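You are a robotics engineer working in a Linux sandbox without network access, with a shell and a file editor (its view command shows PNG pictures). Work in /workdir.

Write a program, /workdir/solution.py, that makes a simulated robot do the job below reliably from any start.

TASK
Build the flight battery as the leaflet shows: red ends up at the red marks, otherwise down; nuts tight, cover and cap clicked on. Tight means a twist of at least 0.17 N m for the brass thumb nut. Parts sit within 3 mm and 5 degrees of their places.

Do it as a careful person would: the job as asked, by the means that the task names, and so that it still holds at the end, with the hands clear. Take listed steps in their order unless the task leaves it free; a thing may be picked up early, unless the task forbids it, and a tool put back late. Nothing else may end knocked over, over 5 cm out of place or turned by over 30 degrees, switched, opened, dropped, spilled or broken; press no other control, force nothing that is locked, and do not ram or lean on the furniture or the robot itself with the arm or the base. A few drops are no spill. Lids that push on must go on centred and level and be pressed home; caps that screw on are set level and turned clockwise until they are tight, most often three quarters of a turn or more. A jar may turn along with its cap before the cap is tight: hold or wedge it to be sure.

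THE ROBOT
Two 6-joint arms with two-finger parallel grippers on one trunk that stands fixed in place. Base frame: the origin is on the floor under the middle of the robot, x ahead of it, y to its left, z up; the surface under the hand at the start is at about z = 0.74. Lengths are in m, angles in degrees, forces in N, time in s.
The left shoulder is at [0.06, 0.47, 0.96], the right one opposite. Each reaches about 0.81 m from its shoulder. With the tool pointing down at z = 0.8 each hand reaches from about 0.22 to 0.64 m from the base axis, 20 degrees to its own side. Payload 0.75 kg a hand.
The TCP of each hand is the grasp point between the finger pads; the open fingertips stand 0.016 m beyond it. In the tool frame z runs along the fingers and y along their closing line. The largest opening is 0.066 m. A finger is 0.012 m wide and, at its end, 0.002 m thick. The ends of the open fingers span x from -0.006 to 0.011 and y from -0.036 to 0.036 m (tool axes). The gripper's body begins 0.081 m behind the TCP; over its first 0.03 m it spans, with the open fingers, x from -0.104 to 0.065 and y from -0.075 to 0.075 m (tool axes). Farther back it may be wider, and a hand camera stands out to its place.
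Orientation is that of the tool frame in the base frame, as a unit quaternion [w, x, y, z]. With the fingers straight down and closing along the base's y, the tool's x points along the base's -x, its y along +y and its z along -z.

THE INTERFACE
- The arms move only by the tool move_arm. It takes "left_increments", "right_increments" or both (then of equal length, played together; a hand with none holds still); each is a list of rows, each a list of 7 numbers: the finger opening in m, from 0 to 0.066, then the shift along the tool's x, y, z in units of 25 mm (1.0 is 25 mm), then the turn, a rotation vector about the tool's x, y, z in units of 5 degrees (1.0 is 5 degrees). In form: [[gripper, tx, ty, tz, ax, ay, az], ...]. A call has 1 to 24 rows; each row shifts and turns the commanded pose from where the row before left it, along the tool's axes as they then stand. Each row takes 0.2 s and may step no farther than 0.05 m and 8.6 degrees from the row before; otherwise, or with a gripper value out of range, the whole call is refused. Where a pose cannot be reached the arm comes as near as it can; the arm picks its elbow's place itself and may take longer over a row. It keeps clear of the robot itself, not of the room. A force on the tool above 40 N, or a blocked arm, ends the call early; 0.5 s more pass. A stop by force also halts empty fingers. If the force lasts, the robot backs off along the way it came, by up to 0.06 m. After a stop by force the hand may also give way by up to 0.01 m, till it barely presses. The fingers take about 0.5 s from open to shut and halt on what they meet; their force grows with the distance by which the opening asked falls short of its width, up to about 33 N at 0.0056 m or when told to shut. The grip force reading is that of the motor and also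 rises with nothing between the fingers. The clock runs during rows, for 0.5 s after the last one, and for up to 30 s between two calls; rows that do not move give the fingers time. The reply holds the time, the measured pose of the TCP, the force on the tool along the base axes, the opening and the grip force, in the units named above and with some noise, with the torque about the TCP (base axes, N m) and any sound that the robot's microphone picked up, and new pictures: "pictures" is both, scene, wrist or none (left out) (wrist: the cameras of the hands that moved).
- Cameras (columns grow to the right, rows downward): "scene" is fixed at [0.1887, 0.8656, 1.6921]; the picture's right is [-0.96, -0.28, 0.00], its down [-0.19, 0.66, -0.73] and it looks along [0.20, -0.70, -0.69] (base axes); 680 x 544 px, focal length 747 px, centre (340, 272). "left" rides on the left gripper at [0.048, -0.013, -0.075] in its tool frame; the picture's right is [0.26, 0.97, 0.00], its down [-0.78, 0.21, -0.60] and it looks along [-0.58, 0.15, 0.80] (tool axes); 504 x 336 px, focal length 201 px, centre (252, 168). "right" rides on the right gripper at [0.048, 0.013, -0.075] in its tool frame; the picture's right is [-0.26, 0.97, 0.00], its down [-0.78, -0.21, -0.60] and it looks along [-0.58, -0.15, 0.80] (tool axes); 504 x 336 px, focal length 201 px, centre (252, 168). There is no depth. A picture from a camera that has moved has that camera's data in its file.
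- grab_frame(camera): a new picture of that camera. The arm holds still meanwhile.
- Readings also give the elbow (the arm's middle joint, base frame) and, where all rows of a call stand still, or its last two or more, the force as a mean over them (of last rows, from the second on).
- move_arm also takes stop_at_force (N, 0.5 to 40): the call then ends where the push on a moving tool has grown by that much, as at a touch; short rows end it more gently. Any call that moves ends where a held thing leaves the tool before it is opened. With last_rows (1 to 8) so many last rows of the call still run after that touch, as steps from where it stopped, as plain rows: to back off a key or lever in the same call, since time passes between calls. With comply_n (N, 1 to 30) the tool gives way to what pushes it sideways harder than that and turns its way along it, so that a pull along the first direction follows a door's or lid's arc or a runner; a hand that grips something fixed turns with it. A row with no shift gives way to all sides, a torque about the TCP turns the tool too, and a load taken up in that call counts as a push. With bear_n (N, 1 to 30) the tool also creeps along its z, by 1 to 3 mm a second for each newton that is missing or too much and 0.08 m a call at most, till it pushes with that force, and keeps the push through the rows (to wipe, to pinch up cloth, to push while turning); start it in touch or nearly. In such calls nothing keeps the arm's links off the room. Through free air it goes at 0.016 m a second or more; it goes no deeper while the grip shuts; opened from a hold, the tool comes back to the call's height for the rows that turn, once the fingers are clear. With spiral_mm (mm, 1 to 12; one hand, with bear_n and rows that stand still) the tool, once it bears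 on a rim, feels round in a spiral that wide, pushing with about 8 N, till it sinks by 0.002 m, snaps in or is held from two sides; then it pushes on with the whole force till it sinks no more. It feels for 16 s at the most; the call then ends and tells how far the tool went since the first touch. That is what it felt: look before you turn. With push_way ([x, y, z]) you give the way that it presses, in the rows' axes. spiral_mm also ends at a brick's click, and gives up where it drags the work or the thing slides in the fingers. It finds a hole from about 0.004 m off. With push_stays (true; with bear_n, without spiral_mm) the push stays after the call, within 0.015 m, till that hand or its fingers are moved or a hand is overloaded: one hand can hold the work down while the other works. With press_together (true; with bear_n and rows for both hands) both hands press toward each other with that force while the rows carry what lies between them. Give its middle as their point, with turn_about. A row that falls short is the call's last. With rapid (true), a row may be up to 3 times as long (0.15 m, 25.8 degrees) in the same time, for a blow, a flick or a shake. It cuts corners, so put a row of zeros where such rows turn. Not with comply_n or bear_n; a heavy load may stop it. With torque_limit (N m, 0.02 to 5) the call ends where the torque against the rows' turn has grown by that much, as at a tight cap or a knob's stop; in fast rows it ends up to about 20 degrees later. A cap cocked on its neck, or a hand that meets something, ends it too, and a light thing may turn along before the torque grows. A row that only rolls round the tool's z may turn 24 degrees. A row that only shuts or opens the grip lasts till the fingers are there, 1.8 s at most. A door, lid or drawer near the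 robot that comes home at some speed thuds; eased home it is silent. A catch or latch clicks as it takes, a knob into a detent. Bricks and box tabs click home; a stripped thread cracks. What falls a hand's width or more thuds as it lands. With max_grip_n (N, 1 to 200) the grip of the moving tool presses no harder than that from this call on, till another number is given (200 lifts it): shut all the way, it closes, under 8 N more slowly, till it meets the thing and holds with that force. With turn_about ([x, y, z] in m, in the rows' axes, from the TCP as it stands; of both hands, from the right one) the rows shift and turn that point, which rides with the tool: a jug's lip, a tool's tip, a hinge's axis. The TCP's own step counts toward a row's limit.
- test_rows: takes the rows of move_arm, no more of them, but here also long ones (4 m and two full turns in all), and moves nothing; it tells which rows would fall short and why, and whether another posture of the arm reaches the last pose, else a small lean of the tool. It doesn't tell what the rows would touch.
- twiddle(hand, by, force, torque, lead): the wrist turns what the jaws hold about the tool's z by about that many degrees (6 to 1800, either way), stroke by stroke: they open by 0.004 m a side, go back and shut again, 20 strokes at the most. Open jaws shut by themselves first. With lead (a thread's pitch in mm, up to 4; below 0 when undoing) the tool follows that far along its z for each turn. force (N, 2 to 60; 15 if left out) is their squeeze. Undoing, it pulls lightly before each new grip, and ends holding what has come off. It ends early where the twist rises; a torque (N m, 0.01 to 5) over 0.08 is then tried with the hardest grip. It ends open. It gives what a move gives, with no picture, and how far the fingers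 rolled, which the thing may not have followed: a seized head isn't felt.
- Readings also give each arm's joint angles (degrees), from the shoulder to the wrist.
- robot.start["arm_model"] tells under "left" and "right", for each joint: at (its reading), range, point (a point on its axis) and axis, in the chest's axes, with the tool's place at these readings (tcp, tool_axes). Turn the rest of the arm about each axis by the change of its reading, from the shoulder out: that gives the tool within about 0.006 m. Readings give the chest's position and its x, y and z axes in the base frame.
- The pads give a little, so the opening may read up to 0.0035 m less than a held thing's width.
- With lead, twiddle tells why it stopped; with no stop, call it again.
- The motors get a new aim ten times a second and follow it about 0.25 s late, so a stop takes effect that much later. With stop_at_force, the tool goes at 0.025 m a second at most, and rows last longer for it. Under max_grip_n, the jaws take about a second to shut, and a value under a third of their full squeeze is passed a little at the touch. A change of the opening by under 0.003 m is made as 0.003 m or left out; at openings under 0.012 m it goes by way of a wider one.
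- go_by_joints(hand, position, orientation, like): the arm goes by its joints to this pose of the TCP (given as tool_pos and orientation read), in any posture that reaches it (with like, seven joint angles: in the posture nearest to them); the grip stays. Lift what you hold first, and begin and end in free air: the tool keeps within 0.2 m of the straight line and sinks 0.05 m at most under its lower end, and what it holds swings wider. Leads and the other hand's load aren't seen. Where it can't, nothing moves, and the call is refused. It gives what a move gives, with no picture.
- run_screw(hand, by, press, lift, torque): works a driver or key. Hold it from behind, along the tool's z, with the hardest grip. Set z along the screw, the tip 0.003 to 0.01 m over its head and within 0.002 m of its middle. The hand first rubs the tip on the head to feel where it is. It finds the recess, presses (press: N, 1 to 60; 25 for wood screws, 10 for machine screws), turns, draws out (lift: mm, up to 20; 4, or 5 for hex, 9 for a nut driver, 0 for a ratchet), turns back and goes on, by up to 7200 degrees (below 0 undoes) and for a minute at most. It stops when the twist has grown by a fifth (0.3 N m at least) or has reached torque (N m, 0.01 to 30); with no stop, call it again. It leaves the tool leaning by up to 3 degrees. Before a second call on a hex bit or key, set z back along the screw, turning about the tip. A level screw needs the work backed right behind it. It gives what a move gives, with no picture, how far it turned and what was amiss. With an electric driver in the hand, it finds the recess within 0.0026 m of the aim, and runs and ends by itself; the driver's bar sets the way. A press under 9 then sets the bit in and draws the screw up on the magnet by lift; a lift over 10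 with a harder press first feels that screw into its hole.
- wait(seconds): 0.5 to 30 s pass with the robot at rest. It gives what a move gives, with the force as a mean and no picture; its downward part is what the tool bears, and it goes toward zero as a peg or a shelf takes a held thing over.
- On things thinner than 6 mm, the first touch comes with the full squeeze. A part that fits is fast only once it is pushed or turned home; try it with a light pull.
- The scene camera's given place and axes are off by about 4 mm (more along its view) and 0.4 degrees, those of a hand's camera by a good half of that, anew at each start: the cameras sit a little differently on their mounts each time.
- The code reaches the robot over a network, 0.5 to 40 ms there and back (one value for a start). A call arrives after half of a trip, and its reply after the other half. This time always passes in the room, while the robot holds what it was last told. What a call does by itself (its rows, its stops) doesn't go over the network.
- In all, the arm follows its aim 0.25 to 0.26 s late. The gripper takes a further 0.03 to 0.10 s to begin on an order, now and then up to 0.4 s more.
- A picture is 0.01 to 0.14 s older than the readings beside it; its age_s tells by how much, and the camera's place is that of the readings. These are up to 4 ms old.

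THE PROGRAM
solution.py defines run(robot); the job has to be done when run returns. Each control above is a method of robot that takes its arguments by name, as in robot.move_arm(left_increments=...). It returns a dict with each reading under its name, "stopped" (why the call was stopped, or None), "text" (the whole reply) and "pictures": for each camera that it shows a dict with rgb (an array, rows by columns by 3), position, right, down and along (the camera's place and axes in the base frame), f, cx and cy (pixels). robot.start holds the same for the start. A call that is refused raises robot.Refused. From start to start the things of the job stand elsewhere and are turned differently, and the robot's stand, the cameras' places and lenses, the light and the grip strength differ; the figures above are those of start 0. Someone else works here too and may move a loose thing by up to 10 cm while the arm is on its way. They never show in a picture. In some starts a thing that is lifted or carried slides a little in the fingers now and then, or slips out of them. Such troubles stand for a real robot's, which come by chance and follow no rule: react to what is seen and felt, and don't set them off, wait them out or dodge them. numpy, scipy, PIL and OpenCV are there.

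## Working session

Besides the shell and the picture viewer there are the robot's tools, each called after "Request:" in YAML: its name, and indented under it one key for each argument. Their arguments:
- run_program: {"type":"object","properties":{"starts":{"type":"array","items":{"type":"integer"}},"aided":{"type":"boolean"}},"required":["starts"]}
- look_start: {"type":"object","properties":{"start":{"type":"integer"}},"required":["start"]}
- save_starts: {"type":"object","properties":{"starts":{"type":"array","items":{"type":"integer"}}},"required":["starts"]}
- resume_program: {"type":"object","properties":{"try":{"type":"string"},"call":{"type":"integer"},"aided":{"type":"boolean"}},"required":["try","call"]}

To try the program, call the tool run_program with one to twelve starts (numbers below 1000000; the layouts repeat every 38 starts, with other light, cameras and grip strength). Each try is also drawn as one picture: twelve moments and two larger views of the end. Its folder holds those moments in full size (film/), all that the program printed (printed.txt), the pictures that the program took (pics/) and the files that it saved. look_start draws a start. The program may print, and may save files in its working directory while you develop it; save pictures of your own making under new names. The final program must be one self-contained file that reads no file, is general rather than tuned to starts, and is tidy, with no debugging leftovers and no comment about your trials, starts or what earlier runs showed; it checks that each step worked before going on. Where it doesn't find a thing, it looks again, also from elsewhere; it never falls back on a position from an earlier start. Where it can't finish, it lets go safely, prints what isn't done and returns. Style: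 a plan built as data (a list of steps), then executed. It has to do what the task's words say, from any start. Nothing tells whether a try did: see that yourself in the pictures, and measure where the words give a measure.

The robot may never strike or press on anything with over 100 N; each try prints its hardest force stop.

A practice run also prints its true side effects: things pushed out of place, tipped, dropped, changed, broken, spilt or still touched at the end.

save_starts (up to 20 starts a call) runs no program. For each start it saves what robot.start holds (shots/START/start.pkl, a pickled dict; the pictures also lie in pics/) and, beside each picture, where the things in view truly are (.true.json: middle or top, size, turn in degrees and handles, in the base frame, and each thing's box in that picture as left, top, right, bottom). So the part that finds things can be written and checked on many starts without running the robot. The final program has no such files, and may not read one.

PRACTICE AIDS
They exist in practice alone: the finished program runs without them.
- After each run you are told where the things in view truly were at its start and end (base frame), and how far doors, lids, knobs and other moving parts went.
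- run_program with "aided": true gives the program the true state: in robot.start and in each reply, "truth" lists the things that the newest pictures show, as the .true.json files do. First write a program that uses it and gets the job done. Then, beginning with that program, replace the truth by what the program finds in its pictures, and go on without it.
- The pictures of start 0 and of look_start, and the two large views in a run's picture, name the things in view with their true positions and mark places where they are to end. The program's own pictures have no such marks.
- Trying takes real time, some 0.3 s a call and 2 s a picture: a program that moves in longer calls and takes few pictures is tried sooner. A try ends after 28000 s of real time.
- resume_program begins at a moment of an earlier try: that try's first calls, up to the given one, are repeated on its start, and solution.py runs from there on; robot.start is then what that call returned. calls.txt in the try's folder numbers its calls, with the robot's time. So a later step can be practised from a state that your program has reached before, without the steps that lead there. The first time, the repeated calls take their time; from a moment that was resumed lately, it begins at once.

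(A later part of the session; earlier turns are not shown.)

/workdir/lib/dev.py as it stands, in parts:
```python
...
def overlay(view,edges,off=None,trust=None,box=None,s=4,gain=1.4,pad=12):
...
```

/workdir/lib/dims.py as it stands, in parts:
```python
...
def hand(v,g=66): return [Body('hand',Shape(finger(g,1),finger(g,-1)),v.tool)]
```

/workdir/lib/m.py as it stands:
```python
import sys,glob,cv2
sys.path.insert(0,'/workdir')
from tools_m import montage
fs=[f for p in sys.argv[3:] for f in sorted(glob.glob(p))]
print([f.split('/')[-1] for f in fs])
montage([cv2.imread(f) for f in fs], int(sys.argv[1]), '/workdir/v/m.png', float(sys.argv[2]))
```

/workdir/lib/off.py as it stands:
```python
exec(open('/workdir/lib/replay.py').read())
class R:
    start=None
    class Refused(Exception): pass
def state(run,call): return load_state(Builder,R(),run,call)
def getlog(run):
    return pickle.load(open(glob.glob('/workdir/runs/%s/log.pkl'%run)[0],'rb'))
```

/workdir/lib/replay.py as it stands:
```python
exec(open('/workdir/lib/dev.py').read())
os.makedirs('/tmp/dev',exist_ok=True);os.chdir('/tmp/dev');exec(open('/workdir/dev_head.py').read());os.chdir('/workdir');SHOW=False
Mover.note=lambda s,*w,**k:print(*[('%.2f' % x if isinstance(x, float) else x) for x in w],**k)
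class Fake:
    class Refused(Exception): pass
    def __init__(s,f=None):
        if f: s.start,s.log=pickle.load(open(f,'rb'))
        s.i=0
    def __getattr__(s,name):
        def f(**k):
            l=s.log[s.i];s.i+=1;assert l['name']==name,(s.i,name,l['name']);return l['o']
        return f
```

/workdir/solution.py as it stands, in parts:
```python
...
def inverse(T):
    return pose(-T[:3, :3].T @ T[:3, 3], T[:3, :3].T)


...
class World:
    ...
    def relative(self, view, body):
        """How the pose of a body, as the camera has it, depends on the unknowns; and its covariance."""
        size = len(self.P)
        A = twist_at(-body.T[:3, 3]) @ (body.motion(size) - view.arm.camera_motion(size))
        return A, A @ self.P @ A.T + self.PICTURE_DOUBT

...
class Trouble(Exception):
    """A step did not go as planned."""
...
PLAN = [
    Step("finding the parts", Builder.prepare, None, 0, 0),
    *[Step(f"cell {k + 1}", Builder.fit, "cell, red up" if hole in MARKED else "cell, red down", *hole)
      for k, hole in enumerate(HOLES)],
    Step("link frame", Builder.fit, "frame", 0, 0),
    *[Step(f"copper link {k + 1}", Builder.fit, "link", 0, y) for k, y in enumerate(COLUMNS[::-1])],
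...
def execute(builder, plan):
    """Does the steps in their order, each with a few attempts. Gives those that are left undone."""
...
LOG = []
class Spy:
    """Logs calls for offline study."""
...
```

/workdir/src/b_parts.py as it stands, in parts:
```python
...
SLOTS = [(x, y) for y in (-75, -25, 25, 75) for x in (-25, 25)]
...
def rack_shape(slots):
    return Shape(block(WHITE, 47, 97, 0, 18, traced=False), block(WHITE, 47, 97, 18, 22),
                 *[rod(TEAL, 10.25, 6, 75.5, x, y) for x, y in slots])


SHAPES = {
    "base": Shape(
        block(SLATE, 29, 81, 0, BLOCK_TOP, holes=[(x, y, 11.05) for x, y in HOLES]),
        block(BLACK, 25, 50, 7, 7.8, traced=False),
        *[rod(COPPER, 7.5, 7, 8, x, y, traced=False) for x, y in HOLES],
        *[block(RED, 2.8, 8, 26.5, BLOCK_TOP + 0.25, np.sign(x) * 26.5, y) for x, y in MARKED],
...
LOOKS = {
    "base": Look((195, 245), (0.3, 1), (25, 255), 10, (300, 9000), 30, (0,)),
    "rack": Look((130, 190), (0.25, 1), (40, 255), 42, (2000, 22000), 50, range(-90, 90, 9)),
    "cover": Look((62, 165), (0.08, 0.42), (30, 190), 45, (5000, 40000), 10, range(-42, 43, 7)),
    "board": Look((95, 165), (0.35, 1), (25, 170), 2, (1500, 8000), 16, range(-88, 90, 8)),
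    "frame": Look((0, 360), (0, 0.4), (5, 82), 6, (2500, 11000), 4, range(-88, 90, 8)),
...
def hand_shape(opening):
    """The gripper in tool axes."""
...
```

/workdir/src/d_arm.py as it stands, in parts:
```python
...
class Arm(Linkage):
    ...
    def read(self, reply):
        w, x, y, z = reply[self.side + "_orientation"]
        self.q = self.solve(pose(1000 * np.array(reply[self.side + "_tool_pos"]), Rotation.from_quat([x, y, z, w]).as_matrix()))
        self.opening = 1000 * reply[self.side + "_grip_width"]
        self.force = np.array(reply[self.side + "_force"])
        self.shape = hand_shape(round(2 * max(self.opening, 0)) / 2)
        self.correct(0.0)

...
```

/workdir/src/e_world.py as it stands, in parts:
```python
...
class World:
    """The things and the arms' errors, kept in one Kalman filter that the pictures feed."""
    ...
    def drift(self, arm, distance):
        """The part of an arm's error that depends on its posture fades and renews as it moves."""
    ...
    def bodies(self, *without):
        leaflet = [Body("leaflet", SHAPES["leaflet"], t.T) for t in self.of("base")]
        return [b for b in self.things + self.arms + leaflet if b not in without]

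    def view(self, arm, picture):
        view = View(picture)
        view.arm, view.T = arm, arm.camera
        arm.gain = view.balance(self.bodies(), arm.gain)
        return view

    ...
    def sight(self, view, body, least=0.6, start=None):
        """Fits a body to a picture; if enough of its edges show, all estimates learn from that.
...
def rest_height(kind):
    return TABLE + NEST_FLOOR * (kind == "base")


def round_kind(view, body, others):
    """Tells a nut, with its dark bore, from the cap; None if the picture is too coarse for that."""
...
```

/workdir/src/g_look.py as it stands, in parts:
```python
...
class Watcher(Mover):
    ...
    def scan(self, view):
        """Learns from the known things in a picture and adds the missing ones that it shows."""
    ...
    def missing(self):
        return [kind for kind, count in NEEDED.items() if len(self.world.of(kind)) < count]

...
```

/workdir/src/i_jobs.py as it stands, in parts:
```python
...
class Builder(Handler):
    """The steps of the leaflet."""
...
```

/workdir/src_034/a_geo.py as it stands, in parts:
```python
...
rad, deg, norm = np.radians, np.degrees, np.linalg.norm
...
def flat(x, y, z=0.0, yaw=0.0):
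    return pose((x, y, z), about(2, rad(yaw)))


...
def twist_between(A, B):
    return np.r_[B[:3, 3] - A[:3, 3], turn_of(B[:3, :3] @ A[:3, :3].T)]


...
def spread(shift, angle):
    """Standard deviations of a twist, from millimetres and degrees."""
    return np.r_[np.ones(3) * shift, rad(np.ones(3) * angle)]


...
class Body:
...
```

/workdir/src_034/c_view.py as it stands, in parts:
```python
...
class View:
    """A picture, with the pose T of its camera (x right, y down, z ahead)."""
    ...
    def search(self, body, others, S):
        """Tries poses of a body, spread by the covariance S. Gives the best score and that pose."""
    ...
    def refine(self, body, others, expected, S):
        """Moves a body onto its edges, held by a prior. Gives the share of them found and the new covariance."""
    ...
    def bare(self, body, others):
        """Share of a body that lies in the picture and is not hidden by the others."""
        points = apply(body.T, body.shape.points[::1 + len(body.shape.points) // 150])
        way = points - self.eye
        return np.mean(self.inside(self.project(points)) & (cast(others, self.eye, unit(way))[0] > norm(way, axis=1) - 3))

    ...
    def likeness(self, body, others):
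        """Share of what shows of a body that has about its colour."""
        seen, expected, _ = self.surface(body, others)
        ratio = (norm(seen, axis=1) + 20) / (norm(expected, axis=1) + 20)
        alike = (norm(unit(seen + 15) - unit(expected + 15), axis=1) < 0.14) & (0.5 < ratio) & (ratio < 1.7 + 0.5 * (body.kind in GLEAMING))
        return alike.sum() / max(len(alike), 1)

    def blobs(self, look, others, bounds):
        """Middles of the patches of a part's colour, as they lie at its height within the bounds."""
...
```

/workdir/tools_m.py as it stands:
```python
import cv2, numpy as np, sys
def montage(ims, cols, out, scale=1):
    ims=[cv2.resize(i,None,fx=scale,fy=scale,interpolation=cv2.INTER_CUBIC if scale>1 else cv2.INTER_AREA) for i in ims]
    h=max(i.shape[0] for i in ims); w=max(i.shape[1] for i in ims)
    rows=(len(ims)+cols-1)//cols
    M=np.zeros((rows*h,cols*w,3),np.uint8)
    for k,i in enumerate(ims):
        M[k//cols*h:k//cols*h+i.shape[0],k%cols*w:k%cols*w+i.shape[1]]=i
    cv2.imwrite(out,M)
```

View /workdir/v/m.png

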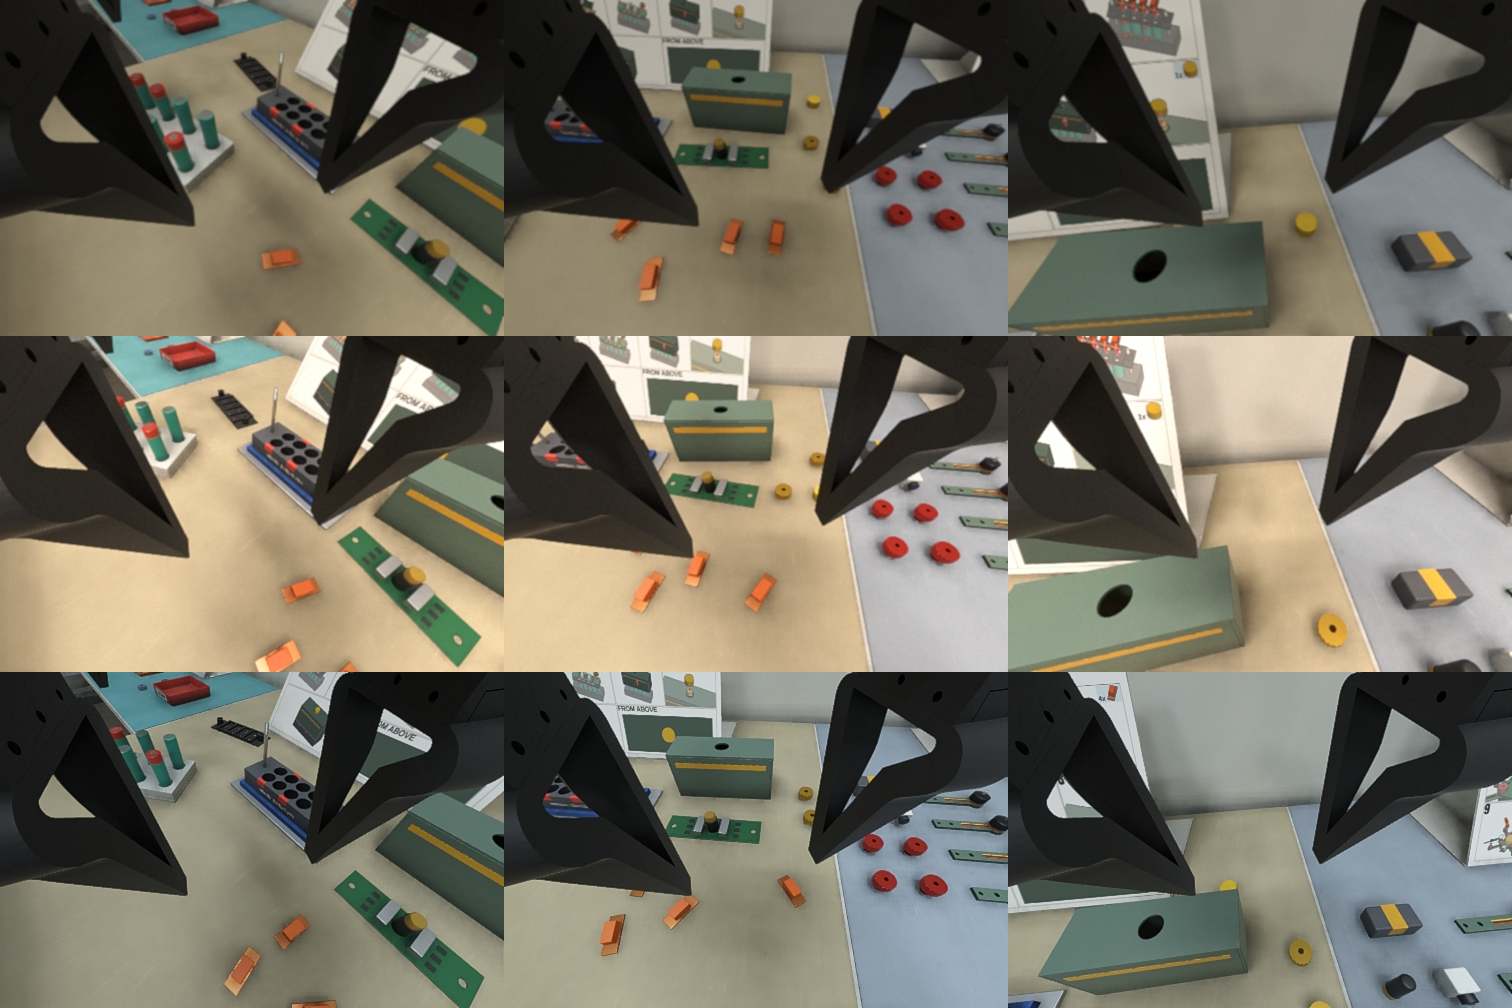

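```bash
cd /workdir && cat >> lib/off.py <<'E'
class Feed:
    """Replays a log's readings, whatever is asked."""
    class Refused(Exception): pass
    def __init__(s,start): s.start=start
def fresh(run):
    start,L=getlog(run); B=Builder(Feed(start))
    for arm in B.arms:
        arm.view=B.world.view(arm,start['pictures'][arm.side]); B.world.sight(arm.view,arm)
    return B,L
def feed(B,l):
    if l['name']=='grab_frame':
        arm=getattr(B,l['args']['camera']); arm.view=B.world.view(arm,l['o']['pictures'][arm.side]); return arm.view
    for arm in B.arms:
        before=arm.T; arm.read(l['o']); tw=twist_between(before,arm.T); B.world.drift(arm,0.5+norm(tw[:3])+150*norm(tw[3:]))
def truth(o):
    t=o.get('truth') or []
    if isinstance(t,dict): t=[x for v in t.values() for x in (v['things'] if isinstance(v,dict) else v)]
    return t
E
cat > t.py <<'E'
exec(open('lib/off.py').read())
run=sys.argv[1]; kinds=sys.argv[2].split(',')
B,L=fresh(run); ims=[]
_ref=View.refine
def spot(self, view, kind, bounds, shape=None):
    look, others, shape = LOOKS[kind], self.bodies(), shape or SHAPES[kind]
    rough = max(4.0, 0.14 * shape.radius)
    S = np.diag(spread((rough, rough, 0.3 * rough), (1.2, 1.2, 5 if len(look.yaws) > 1 else 2)) ** 2)
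    for x, y in view.blobs(look, others, bounds)[:8]:
        guesses = [Body(kind, shape, flat(x, y, rest_height(kind), yaw)) for yaw in look.yaws]
        b=max(view.bare(guess, others) for guess in guesses[::3])
        if b < 0.7:
            continue
        T = max((view.search(guess, others, S) for guess in guesses), key=lambda found: found[0])[1]
        probe = Body(kind, shape, T); view.fitted=None
        share = view.refine(probe, others, T, S)[0] or 0
        rk=round_kind(view, probe, others) if kind in ('nut','cap') else kind
        ok=share > 0.68 and view.bare(probe, others) > 0.75 and view.likeness(probe, others) > 0.55 and rk==kind
        if kind in kinds:
            print(N,kind,probe.T[:3,3],'share %.2f bare %.2f like %.2f'%(share,view.bare(probe,others),view.likeness(probe,others)),rk,np.array(getattr(view,'depth',0)) if kind!='link' else '',ok)
            if view.fitted: ims.append(overlay(view,*view.fitted,s=-200)[::-1,::-1].copy())
        if ok: yield probe
World.spot=spot
for N,l in enumerate(L[:int(sys.argv[3])],1):
    v=feed(B,l)
    if v: B.scan(v)
print(B.missing()); montage(ims[:28],7,'v/%s.png'%sys.argv[4])
E
python3 t.py 039_start7 link,nut 40 a & python3 t.py 039_start9 link,cap 40 b > /tmp/o; wait; cat /tmp/o; python3 lib/m.py 1 1 v/a.png v/b.png
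```

```text
6 link [421.41 286.44 739.7 ] share 0.41 bare 1.00 like 0.61 link  False
6 link [431.17 210.34 738.69] share 0.34 bare 1.00 like 0.55 link  False
6 nut [ 656.66 -227.67  739.77] share 0.21 bare 1.00 like 0.41 None 0 False
10 link [ 416.86 -327.64  739.55] share 0.98 bare 1.00 like 0.75 link  True
10 link [ 415.04 -273.38  740.8 ] share 1.00 bare 1.00 like 0.79 link  True
10 link [ 420.17 -146.51  739.84] share 0.98 bare 0.91 like 0.86 link  True
14 link [413.59 -57.84 738.88] share 0.34 bare 0.91 like 0.48 link  False
14 link [440.27  97.68 738.99] share 0.41 bare 1.00 like 0.32 link  False
14 link [428.08 159.05 740.41] share 0.27 bare 1.00 like 0.32 link  False
16 link [442.21 229.11 739.91] share 0.63 bare 1.00 like 0.56 link  False
16 link [412.19  74.75 741.73] share 0.46 bare 1.00 like 0.43 link  False
16 link [423.68 294.35 740.04] share 0.58 bare 1.00 like 0.45 link  False
16 nut [ 679.83 -227.3   739.11] share 0.14 bare 1.00 like 0.39 None 0 False
18 link [ 432.85 -332.52  740.28] share 0.94 bare 1.00 like 0.89 link  True
18 link [ 373.78 -204.27  738.92] share 0.69 bare 1.00 like 0.59 link  True
18 nut [ 703.21 -391.68  738.87] share 0.63 bare 1.00 like 0.83 None 0 False
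18 nut [ 589.19 -380.38  738.59] share 0.50 bare 1.00 like 0.77 None 0 False
20 nut [ 512.93 -405.25  739.67] share 0.79 bare 1.00 like 0.86 nut [0.2  3.61] True
20 nut [ 588.71 -379.75  739.62] share 0.53 bare 1.00 like 0.82 nut [0.29 3.75] False
20 nut [ 704.37 -389.33  739.31] share 0.67 bare 0.51 like 0.78 None [0.29 3.75] False
22 nut [ 703.73 -389.39  739.16] share 0.63 bare 1.00 like 0.91 cap [0.99 4.36] False
39 nut [ 589.03 -378.6   738.87] share 0.60 bare 1.00 like 0.91 nut [0.28 4.47] False
['nut']
6 link [411.65 190.62 740.44] share 0.29 bare 1.00 like 0.62 link  False
6 cap [ 667.03 -236.39  739.68] share 0.16 bare 1.00 like 0.30 None 0 False
9 link [ 414.18 -245.    740.4 ] share 1.00 bare 1.00 like 0.83 link  True
9 link [ 445.22 -168.83  739.72] share 1.00 bare 1.00 like 0.84 link  True
9 link [ 394.48 -323.01  740.12] share 0.98 bare 0.58 like 0.87 link  False
9 link [ 384.31 -198.    739.91] share 1.00 bare 0.55 like 0.86 link  False
9 cap [ 651.33 -266.12  739.05] share 0.28 bare 0.81 like 0.08 None 0 False
13 link [360.13 285.97 740.76] share 0.42 bare 1.00 like 0.13 link  False
13 link [429.79  84.19 739.28] share 0.42 bare 1.00 like 0.34 link  False
13 link [411.29 231.07 739.74] share 0.35 bare 1.00 like 0.36 link  False
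15 link [418.09 220.76 737.88] share 0.52 bare 1.00 like 0.45 link  False
15 link [ 382.53 -203.77  739.52] share 0.26 bare 0.49 like 0.16 link  False
15 cap [ 671.81 -210.56  740.4 ] share 0.17 bare 1.00 like 0.29 None 0 False
17 link [ 386.57 -202.99  741.48] share 0.95 bare 1.00 like 0.44 link  False
17 link [ 399.97 -326.58  740.43] share 0.88 bare 1.00 like 0.84 link  True
17 cap [ 626.61 -404.87  738.45] share 0.46 bare 0.83 like 0.57 None [0.33 3.24] False
19 cap [ 546.46 -403.84  739.41] share 0.71 bare 1.00 like 0.31 cap [0.98 3.63] False
21 cap [ 625.82 -403.42  739.53] share 0.54 bare 1.00 like 0.77 nut [0.22 5.32] False
27 link [ 388.16 -202.59  739.27] share 0.97 bare 0.78 like 0.64 link  True
forget link [ 448.78 -172.15  739.95]
37 cap [ 547.54 -405.12  739.82] share 0.71 bare 1.00 like 0.26 None 0 False
39 cap [ 625.58 -403.95  739.4 ] share 0.47 bare 1.00 like 0.70 nut [0.22 3.98] False
39 cap [ 547.52 -403.88  739.75] share 0.74 bare 1.00 like 0.15 cap [0.99 4.37] False
['link', 'nut', 'cap']
['a.png', 'b.png']
```

View /workdir/v/m.png

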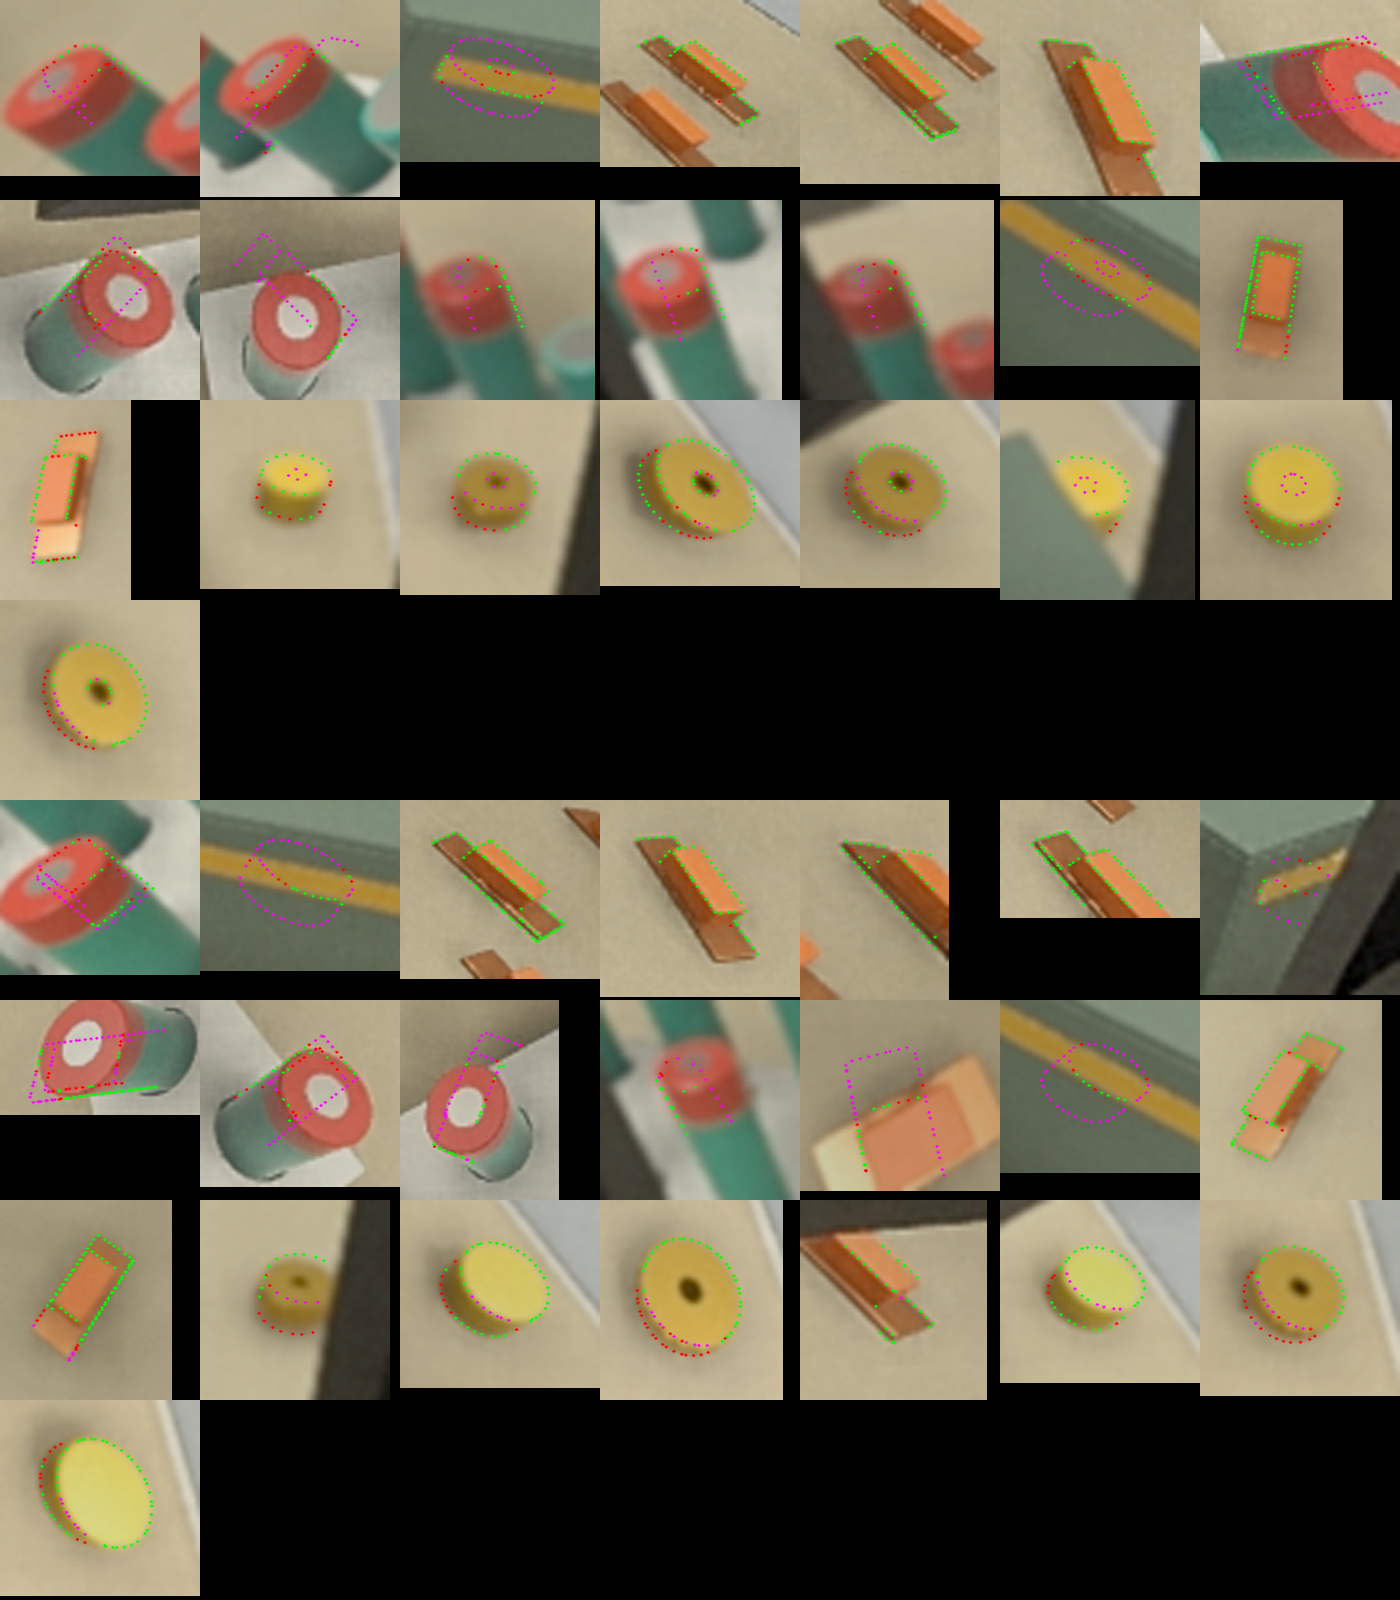

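```bash
cd /workdir && grep -n "nut" runs/039_start0/notes.txt | head -12 | cut -c1-220; grep -n "nut" runs/039_start8/notes.txt | head -12 | cut -c1-220; grep -n "link" runs/039_start8/notes.txt | grep -v "choose\|STATE" | tail -22 | cut -c1-220
```

```text
389:462 choose nut 1.00
402:482 watch right base None None; 482 watch left base True 0.68; 482 nut 1.00 [True, True] 0.77 0.60 [ 0.28 -0.3  -1.21] [ 0.15 -0.41 -0.16]
403:485 watch right base None None; 485 watch left base True 0.71; 485 nut 0.00 [True, False] 0.80 0.55 [-0.06  0.17  0.22] [-0.25 -0.07  0.3 ]
409:490 seated nut [True, True] 0.70 0.70 [[ 0.25 -0.53  0.64]] [ 0.4   0.06 -0.  ]
410:490 STATE left thumb nut
411:490 choose nut 1.17
422:506 watch right base True 0.81; 506 watch left base True 0.78; 506 nut 1.00 [True, None] 0.75 None [-1.29 -0.02  1.1 ] [-0.52 -1.66  0.18]
423:509 watch right base True 0.82; 509 watch left base True 0.77; 509 nut 0.00 [True, None] 0.81 None [-0.08 -0.05  0.19] [-0.06 -0.14  0.02]
431:516 seated nut [False, True] 0.55 0.88 [[ 0.64 -0.07  0.29]] [ 0.2  -0.17  0.02]
432:516 STATE right thumb nut
476:607 STATE running the right nut down
549:762 STATE tightening the left nut
534:650 choose nut 1.12
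545:669 watch right base None None; 669 watch left base False 0.52; 669 nut 1.00 [False, True] 0.53 0.70 [0.22 0.05 0.96] [-0.15  0.29  0.14]
546:672 watch right base None None; 672 watch left base False 0.53; 672 nut 0.00 [False, False] 0.58 0.56 [0. 0. 0.] [0. 0. 0.]
547:672 nut 2.50 [False, False] 0.40 0.50 [0. 0. 0.] [0. 0. 0.]
548:672 nut 5 [False, False] 0.37 0.44 [0. 0. 0.] [0. 0. 0.]
549:672 TROUBLE left thumb nut the nut is not seen in the hand
552:678 choose nut 1.09
563:694 watch right base None None; 694 watch left base False 0.54; 694 nut 1.00 [False, True] 0.57 0.62 [0.65 0.03 0.5 ] [ 0.    1.33 -0.  ]
564:697 watch right base None None; 697 watch left base False 0.51; 697 nut 0.00 [False, False] 0.56 0.53 [0. 0. 0.] [0. 0. 0.]
565:697 nut 2.50 [False, False] 0.59 0.50 [0. 0. 0.] [0. 0. 0.]
566:697 nut 5 [False, False] 0.35 0.55 [0. 0. 0.] [0. 0. 0.]
567:697 TROUBLE left thumb nut the nut is not seen in the hand
389:466 link 5 [True, None] 0.61 None [-0.28 -0.3  -7.57] [ -1.35 -29.31   2.84]
410:500 watch right frame True 0.72; 500 watch left frame True 0.62; 500 link 1.00 [True, False] 0.66 0.49 [-0.47 -0.66 -0.03] [ 1.73 -1.21  0.74]
411:503 watch right frame True 0.67; 503 watch left frame False 0.58; 503 link 0.00 [True, True] 0.71 0.84 [ 0.92  0.75 -1.14] [-1.84  1.32 -0.59]
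418:509 seated link [True, True] 0.92 0.94 [[ 0.48 -1.11 -0.67]] [-0.14 -0.01  0.02]
421:509 fetch link right 1.14 0.10
432:529 link 1.00 [False, None] 0.49 None [0. 0. 0.] [0. 0. 0.]
433:529 link 2.50 [False, None] 0.46 None [0. 0. 0.] [0. 0. 0.]
434:529 link 5 [False, None] 0.57 None [0. 0. 0.] [0. 0. 0.]
435:529 TROUBLE copper link 4 the link is not seen in the hand
441:537 fetch link right 1.13 0.10
452:552 link 1.00 [False, None] 0.55 None [0. 0. 0.] [0. 0. 0.]
453:552 link 2.50 [False, None] 0.54 None [0. 0. 0.] [0. 0. 0.]
454:552 link 5 [False, None] 0.52 None [0. 0. 0.] [0. 0. 0.]
455:552 TROUBLE copper link 4 the link is not seen in the hand
461:561 fetch link right 1.13 0.10
470:574 link 1.00 [False, None] 0.51 None [0. 0. 0.] [0. 0. 0.]
471:574 link 2.50 [False, None] 0.49 None [0. 0. 0.] [0. 0. 0.]
472:574 link 5 [True, None] 0.60 None [-5.48 -0.02 12.34] [ 0.64  5.81 -0.65]
484:595 watch right frame True 0.69; 595 watch left frame True 0.80; 595 link 1.00 [True, True] 0.64 0.73 [-0.91  0.09 -0.54] [-0.21 -1.12 -0.22]
485:598 watch right frame True 0.66; 598 watch left frame True 0.78; 598 link 0.00 [True, True] 0.67 0.65 [-0.09 -0.02 -0.05] [ 0.13 -0.09  0.16]
492:606 watch right frame True 0.66; 606 watch left frame True 0.78; 606 link 1.00 [True, True] 0.70 0.82 [ 0.12  0.25 -0.7 ] [-1.37  0.59 -0.12]
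503:616 seated link [True, True] 0.97 0.93 [[-0.1  -0.45 -0.51]] [ 0.12 -0.65  1.27]
```

```bash
cd /workdir && cat > lib/harvest.py <<'E'
"""Replays a run with its own solution.py and stores every sight() case."""
import sys,os,pickle,glob
run=sys.argv[1]; os.makedirs('/tmp/dev/'+run,exist_ok=True); os.chdir('/tmp/dev/'+run)
exec(open('/workdir/runs/%s/solution.py'%run).read())
name=sys.argv[1]
start,log=pickle.load(open('/workdir/runs/%s/log.pkl'%name,'rb'))
class Fake:
    class Refused(Exception): pass
    start=start; i=0
    def __getattr__(s,n):
        def f(**k):
            l=log[s.i]
            if l['name']!=n: 
                if n=='go_by_joints': raise s.Refused()
                raise Trouble('DIVERGED %d'%s.i)
            s.i+=1; return l['o']
        return f
CASES=[]; PICS={}
def desc(b): return (b.kind,b.T.copy(),b.opening if isinstance(b,Arm) else (len(b.shape.solids) if b.kind=='rack' else None))
_s=World.sight
def sight2(self,view,body,least=0.6,start=None):
    view.T=view.arm.camera
    if not hasattr(view,'n'): view.n=len(LOG); PICS[view.n]=dict(rgb=np.clip(view.rgb*0.8+0.5,0,255).astype('u1'),f=view.f,centre=view.centre)
    c=dict(run=name,n=view.n,side=view.arm.side,cam=view.T.copy(),body=desc(body),others=[desc(b) for b in self.bodies(body)],S=self.relative(view,body)[1],start=start,least=least,
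           held=getattr(body,'hand',None) and body.hand.side,placed=getattr(body,'placed',False),caller=sys._getframe(1).f_code.co_name if not sys._getframe(1).f_code.co_name.startswith('<') else sys._getframe(2).f_code.co_name)
    r=_s(self,view,body,least,start); c.update(result=r,share=view.share,after=inverse(view.T)@body.T); CASES.append(c); return r
World.sight=sight2
Builder.mark=lambda s,t:None
BENCH=B=Builder(Spy(Fake()))
import io
with contextlib.redirect_stdout(io.StringIO()):
    try: execute(B,PLAN)
    except IndexError: pass
print(name,len(LOG),len(log),len(CASES))
os.makedirs('/workdir/cases',exist_ok=True); pickle.dump((CASES,PICS),open('/workdir/cases/%s.pkl'%name,'wb'))
E
time (ls runs | grep 039 | xargs -P2 -n1 python3 lib/harvest.py); du -sh cases
```

```text
039_start0 898 898 406
039_start1 927 927 412
039_start10 31 31 40
039_start11 611 611 318
039_start12 227 227 290
039_start4 38 38 46
039_start5 39 39 47
039_start3 956 956 417
039_start6 284 284 164
039_start7 227 227 284
039_start9 227 227 300
039_start8 745 745 388
595M	cases
real	3m11.926s
user	6m4.269s
sys	0m5.406s
```

```bash
cd /workdir && cat > lib/cases.py <<'E'
exec(open('/workdir/lib/off.py').read())
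def body_of(d):
    k,T,x=d
    sh=hand_shape(round(2*max(x,0))/2) if k=='hand' else rack_shape(SLOTS) if k=='rack' and x>2 else SHAPES[k]
    return Body(k,sh,T.copy())
def load_cases(pat='*',keep=lambda c:True):
    out=[]
    for f in sorted(glob.glob('/workdir/cases/%s.pkl'%pat)):
        C,P=pickle.load(open(f,'rb'))
        for c in C:
            if keep(c): c['pic']=P[c['n']]; out.append(c)
    return out
def view_of(c):
    v=View.__new__(View); p=c['pic']; v.rgb=p['rgb'].astype('f4')/0.8; v.f=p['f']; v.centre=p['centre']; v.T=c['cam'].copy(); v.size=np.array(v.rgb.shape[1::-1]); v.slopes={}; v.fitted=None
    return v
def refit(c):
    v=view_of(c); b=body_of(c['body']); T0=b.T; others=[body_of(d) for d in c['others']]
    b.T=v.search(b,others,c['S'])[1] if c['start'] is None else c['start']
    share,after=v.refine(b,others,T0,c['S'])
    return v,b,others,share,twist_between(T0,b.T)
def tile(c,size=250,dots=True):
    v,b,o,share,tw=refit(c)
    if v.fitted is None: return np.zeros((size,size,3),'u1')
    e=v.fitted[0]; mid=(e.pixel.min(0)+e.pixel.max(0))/2; h=np.ptp(e.pixel,axis=0).max()/2+8
    box=np.r_[np.maximum(mid-h,0),np.minimum(mid+h,v.size)].astype(int)
    im=overlay(v,*(v.fitted if dots else (e[:0],)),box=box,s=-size)[::-1,::-1].copy()
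    cv2.putText(im,'%s:%d%s %.2f'%(c['run'].split('start')[1],c['n'],c['side'][0],share or 0),(2,11),0,.42,(0,255,255)); return im
E
cat > t.py <<'E'
exec(open('lib/cases.py').read())
C=load_cases()
G=collections.defaultdict(list)
for c in C:
    if c['share'] is not None: G[(c['body'][0].split(',')[0], 'own' if c['held']==c['side'] else 'held' if c['held'] else 'placed' if c['placed'] else 'loose')].append(c['share'])
for k in sorted(G): print(k,len(G[k]),np.percentile(G[k],[0,5,25,50,75]))
N=[c for c in C if c['body'][0]=='nut' and c['share'] is not None]
sel=[c for c in N if c['held'] and c['held']!=c['side']][::4][:6]+[c for c in N if c['held']==c['side']][::5][:6]+[c for c in N if c['caller']=='confirm'][::9][:6]+[c for c in N if c['placed']][::14][:6]
montage([tile(c) for c in sel],6,'v/m.png')
E
python3 t.py
```

```text
('base', 'loose') 643 [0.27 0.56 0.75 0.87 0.95]
('board', 'held') 15 [0.64 0.67 0.75 0.76 0.8 ]
('board', 'loose') 157 [0.71 0.77 0.82 0.87 0.92]
('board', 'own') 15 [0.56 0.6  0.67 0.7  0.74]
('board', 'placed') 80 [0.3  0.53 0.58 0.74 0.82]
('cap', 'held') 4 [0.86 0.86 0.89 0.93 0.96]
('cap', 'loose') 35 [0.53 0.6  0.72 0.77 0.87]
('cap', 'own') 4 [0.65 0.65 0.67 0.7  0.73]
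('cap', 'placed') 4 [0.83 0.84 0.87 0.9  0.93]
('cell', 'held') 97 [0.65 0.79 0.89 0.95 0.98]
('cell', 'loose') 230 [0.45 0.69 0.82 0.88 0.92]
('cell', 'own') 97 [0.71 0.76 0.83 0.88 0.9 ]
('cell', 'placed') 86 [0.57 0.68 0.87 0.92 0.97]
('cover', 'held') 9 [0.89 0.9  0.93 0.96 0.98]
('cover', 'loose') 154 [0.65 0.8  0.91 0.93 0.96]
('cover', 'own') 10 [0.64 0.65 0.66 0.67 0.69]
('cover', 'placed') 18 [0.76 0.78 0.83 0.88 0.93]
('frame', 'held') 16 [0.78 0.81 0.87 0.9  0.92]
('frame', 'loose') 155 [0.57 0.85 0.92 0.96 0.98]
('frame', 'own') 18 [0.66 0.67 0.69 0.72 0.73]
('frame', 'placed') 93 [0.58 0.64 0.72 0.78 0.85]
('hand', 'loose') 42 [0.87 0.87 0.92 0.94 0.96]
('link', 'held') 41 [0.49 0.6  0.68 0.77 0.79]
('link', 'loose') 490 [0.01 0.4  0.86 0.95 0.98]
('link', 'own') 66 [0.38 0.47 0.57 0.71 0.81]
('link', 'placed') 41 [0.65 0.83 0.93 0.96 0.97]
('nut', 'held') 24 [0.44 0.48 0.54 0.56 0.62]
('nut', 'loose') 181 [0.33 0.55 0.66 0.74 0.78]
('nut', 'own') 30 [0.32 0.33 0.53 0.58 0.72]
('nut', 'placed') 76 [0.55 0.67 0.72 0.76 0.8 ]
('rack', 'loose') 72 [0.62 0.69 0.81 0.88 0.92]
```

View /workdir/v/m.png

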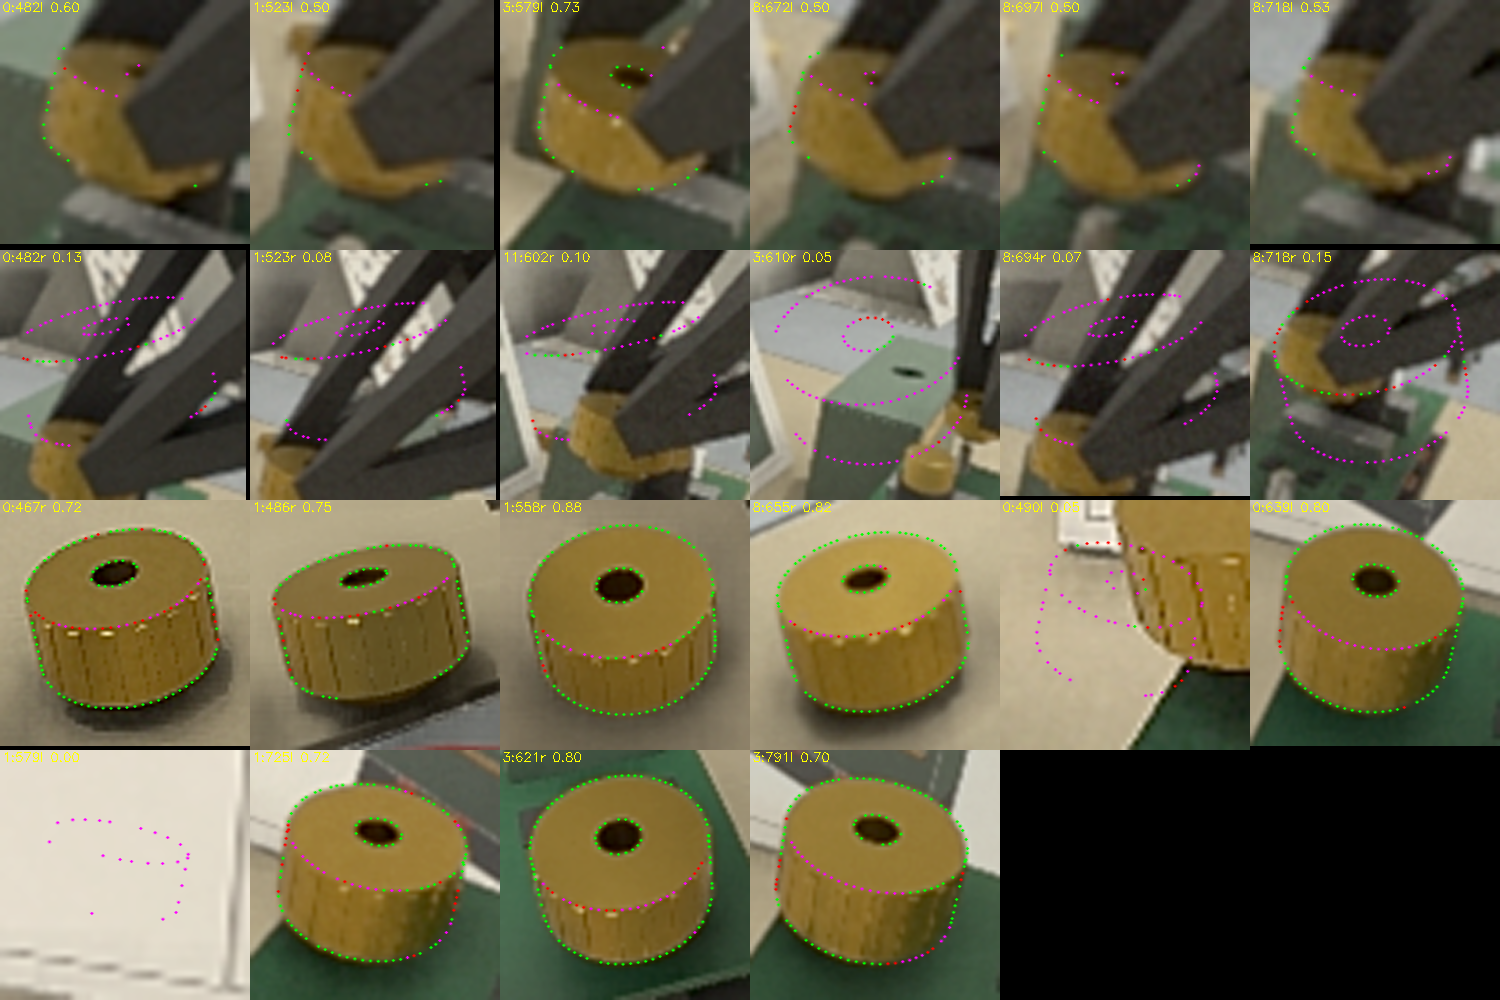

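```bash
cd /workdir && sed -i "s/PICS\[view.n\]=/PICS[view.n,view.arm.side]=/" lib/harvest.py && sed -i "s/P\[c\['n'\]\]/P[c['n'],c['side']]/" lib/cases.py && (ls runs | grep 039 | xargs -P2 -n1 python3 lib/harvest.py >/dev/null 2>&1 &) ; for r in 0 8 6 1; do echo == $r; grep -B9 -m1 "do not get round" runs/039_start$r/notes.txt | cut -c1-160; done; grep -B12 -m1 "do not get round the nut" runs/039_start1/notes.txt | cut -c1-160
```

```text
== 0
362 settle 1 -12.56 362 [-0.3   1.16  0.   -0.04 -0.13 -0.07]
363 dipped [ 2.64 -0.16 -0.97]
365 settle 0 -10.47 365 [ 2.8   2.84  0.    0.93 -1.12 -0.08]
366 settle 1 -12.58 366 [ 2.04  0.58  0.    0.32 -0.57 -0.31]
367 settle 2 -14.81 367 [-0.55 -0.21  0.   -0.07  0.38 -0.07]
368 dipped [ 0.26  1.44 -2.49]
370 settle 0 -9.34 370 [ 2.43  4.44  0.    1.31 -1.08 -0.21]
371 settle 1 -11.69 371 [ 1.01 -0.03  0.   -0.13 -0.47 -0.36]
372 dipped [ 0.38  0.55 -2.35]
373 TROUBLE copper link 3 the fingers do not get round the link
== 8
299 settle 1 -13.88 299 [ 1.7  -0.15  0.    0.31  0.09 -0.34]
300 settle 2 -14.69 300 [ 0.19 -0.42  0.    0.04  0.27  0.31]
301 dipped [-1.56  0.46 -3.62]
303 settle 0 -8.72 303 [ 4.26  2.54  0.    1.12 -1.18  0.38]
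304 settle 1 -11.56 304 [0.08 1.26 0.   0.14 0.33 0.37]
305 dipped [ 0.67 -0.85 -2.75]
307 settle 0 -8.28 307 [ 4.04  3.15  0.    0.88 -1.09  0.02]
308 settle 1 -11.59 308 [-0.3   0.81  0.   -0.04  0.14  0.37]
309 dipped [ 1.2   0.47 -1.72]
310 TROUBLE copper link 1 the fingers do not get round the link
== 6
236 ends 375 355 0
236 settle 0 -31.01 236 [-13.54 -17.34   0.    -2.5   -0.56  -2.04]
237 dipped [ 2.53  1.15 29.83]
239 ends 339 315 0
239 settle 0 -52.53 239 [-1.14 -4.47  0.   -2.37 -0.61 -0.41]
240 dipped [ 4.1  -2.11 37.32]
242 ends 281 261 0
242 settle 0 -57.89 242 [-1.27 -4.68  0.   -2.25 -0.49 -0.45]
243 dipped [ 2.84  0.03 37.2 ]
244 TROUBLE cell 8 the fingers do not get round the cell, red up
== 1
286 settle 0 -10.96 286 [ 3.79  1.43  0.    0.38 -1.39 -0.08]
287 settle 1 -14.03 287 [-1.11  1.23  0.   -0.05  0.    0.5 ]
288 dipped [ 2.29 -0.58 -2.63]
290 settle 0 -9.88 290 [ 3.93 -0.55  0.   -0.1  -1.47  0.32]
291 settle 1 -11.50 291 [ 1.18 -0.17  0.    0.3  -0.19  0.06]
292 dipped [-1.26  0.63 -2.65]
294 settle 0 -8.56 294 [ 5.3  -0.52  0.    0.23 -1.54 -0.15]
295 settle 1 -10.80 295 [ 0.88  0.6   0.    0.46 -0.05  0.27]
296 dipped [-0.56 -0.65 -3.55]
297 TROUBLE copper link 1 the fingers do not get round the link
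463 choose nut 1.01
463 hold [ 0.    0.   12.17] 50.00
468 seen 0.75 [ 545.28 -412.79  739.98]
470 settle 0 -11.56 470 [ 3.1   0.96  0.   -0.33 -1.11 -0.14]
471 settle 1 -12.01 471 [-1.37  0.09  0.   -0.37  0.38  0.04]
472 dipped [4.58 0.11 3.92]
474 settle 0 -12.67 474 [ 5.08  0.06  0.   -0.28 -1.46  0.12]
475 settle 1 -12.79 475 [ 1.   -0.06  0.   -0.16  0.12  0.16]
476 dipped [-0.45  1.05 -3.34]
478 settle 0 -11.03 478 [ 4.94 -1.08  0.   -0.1  -1.09 -0.05]
479 settle 1 -11.64 479 [ 0.51 -0.05  0.    0.15  0.03  0.06]
480 dipped [ 4.44 -0.22  2.74]
481 TROUBLE left thumb nut the fingers do not get round the nut
```

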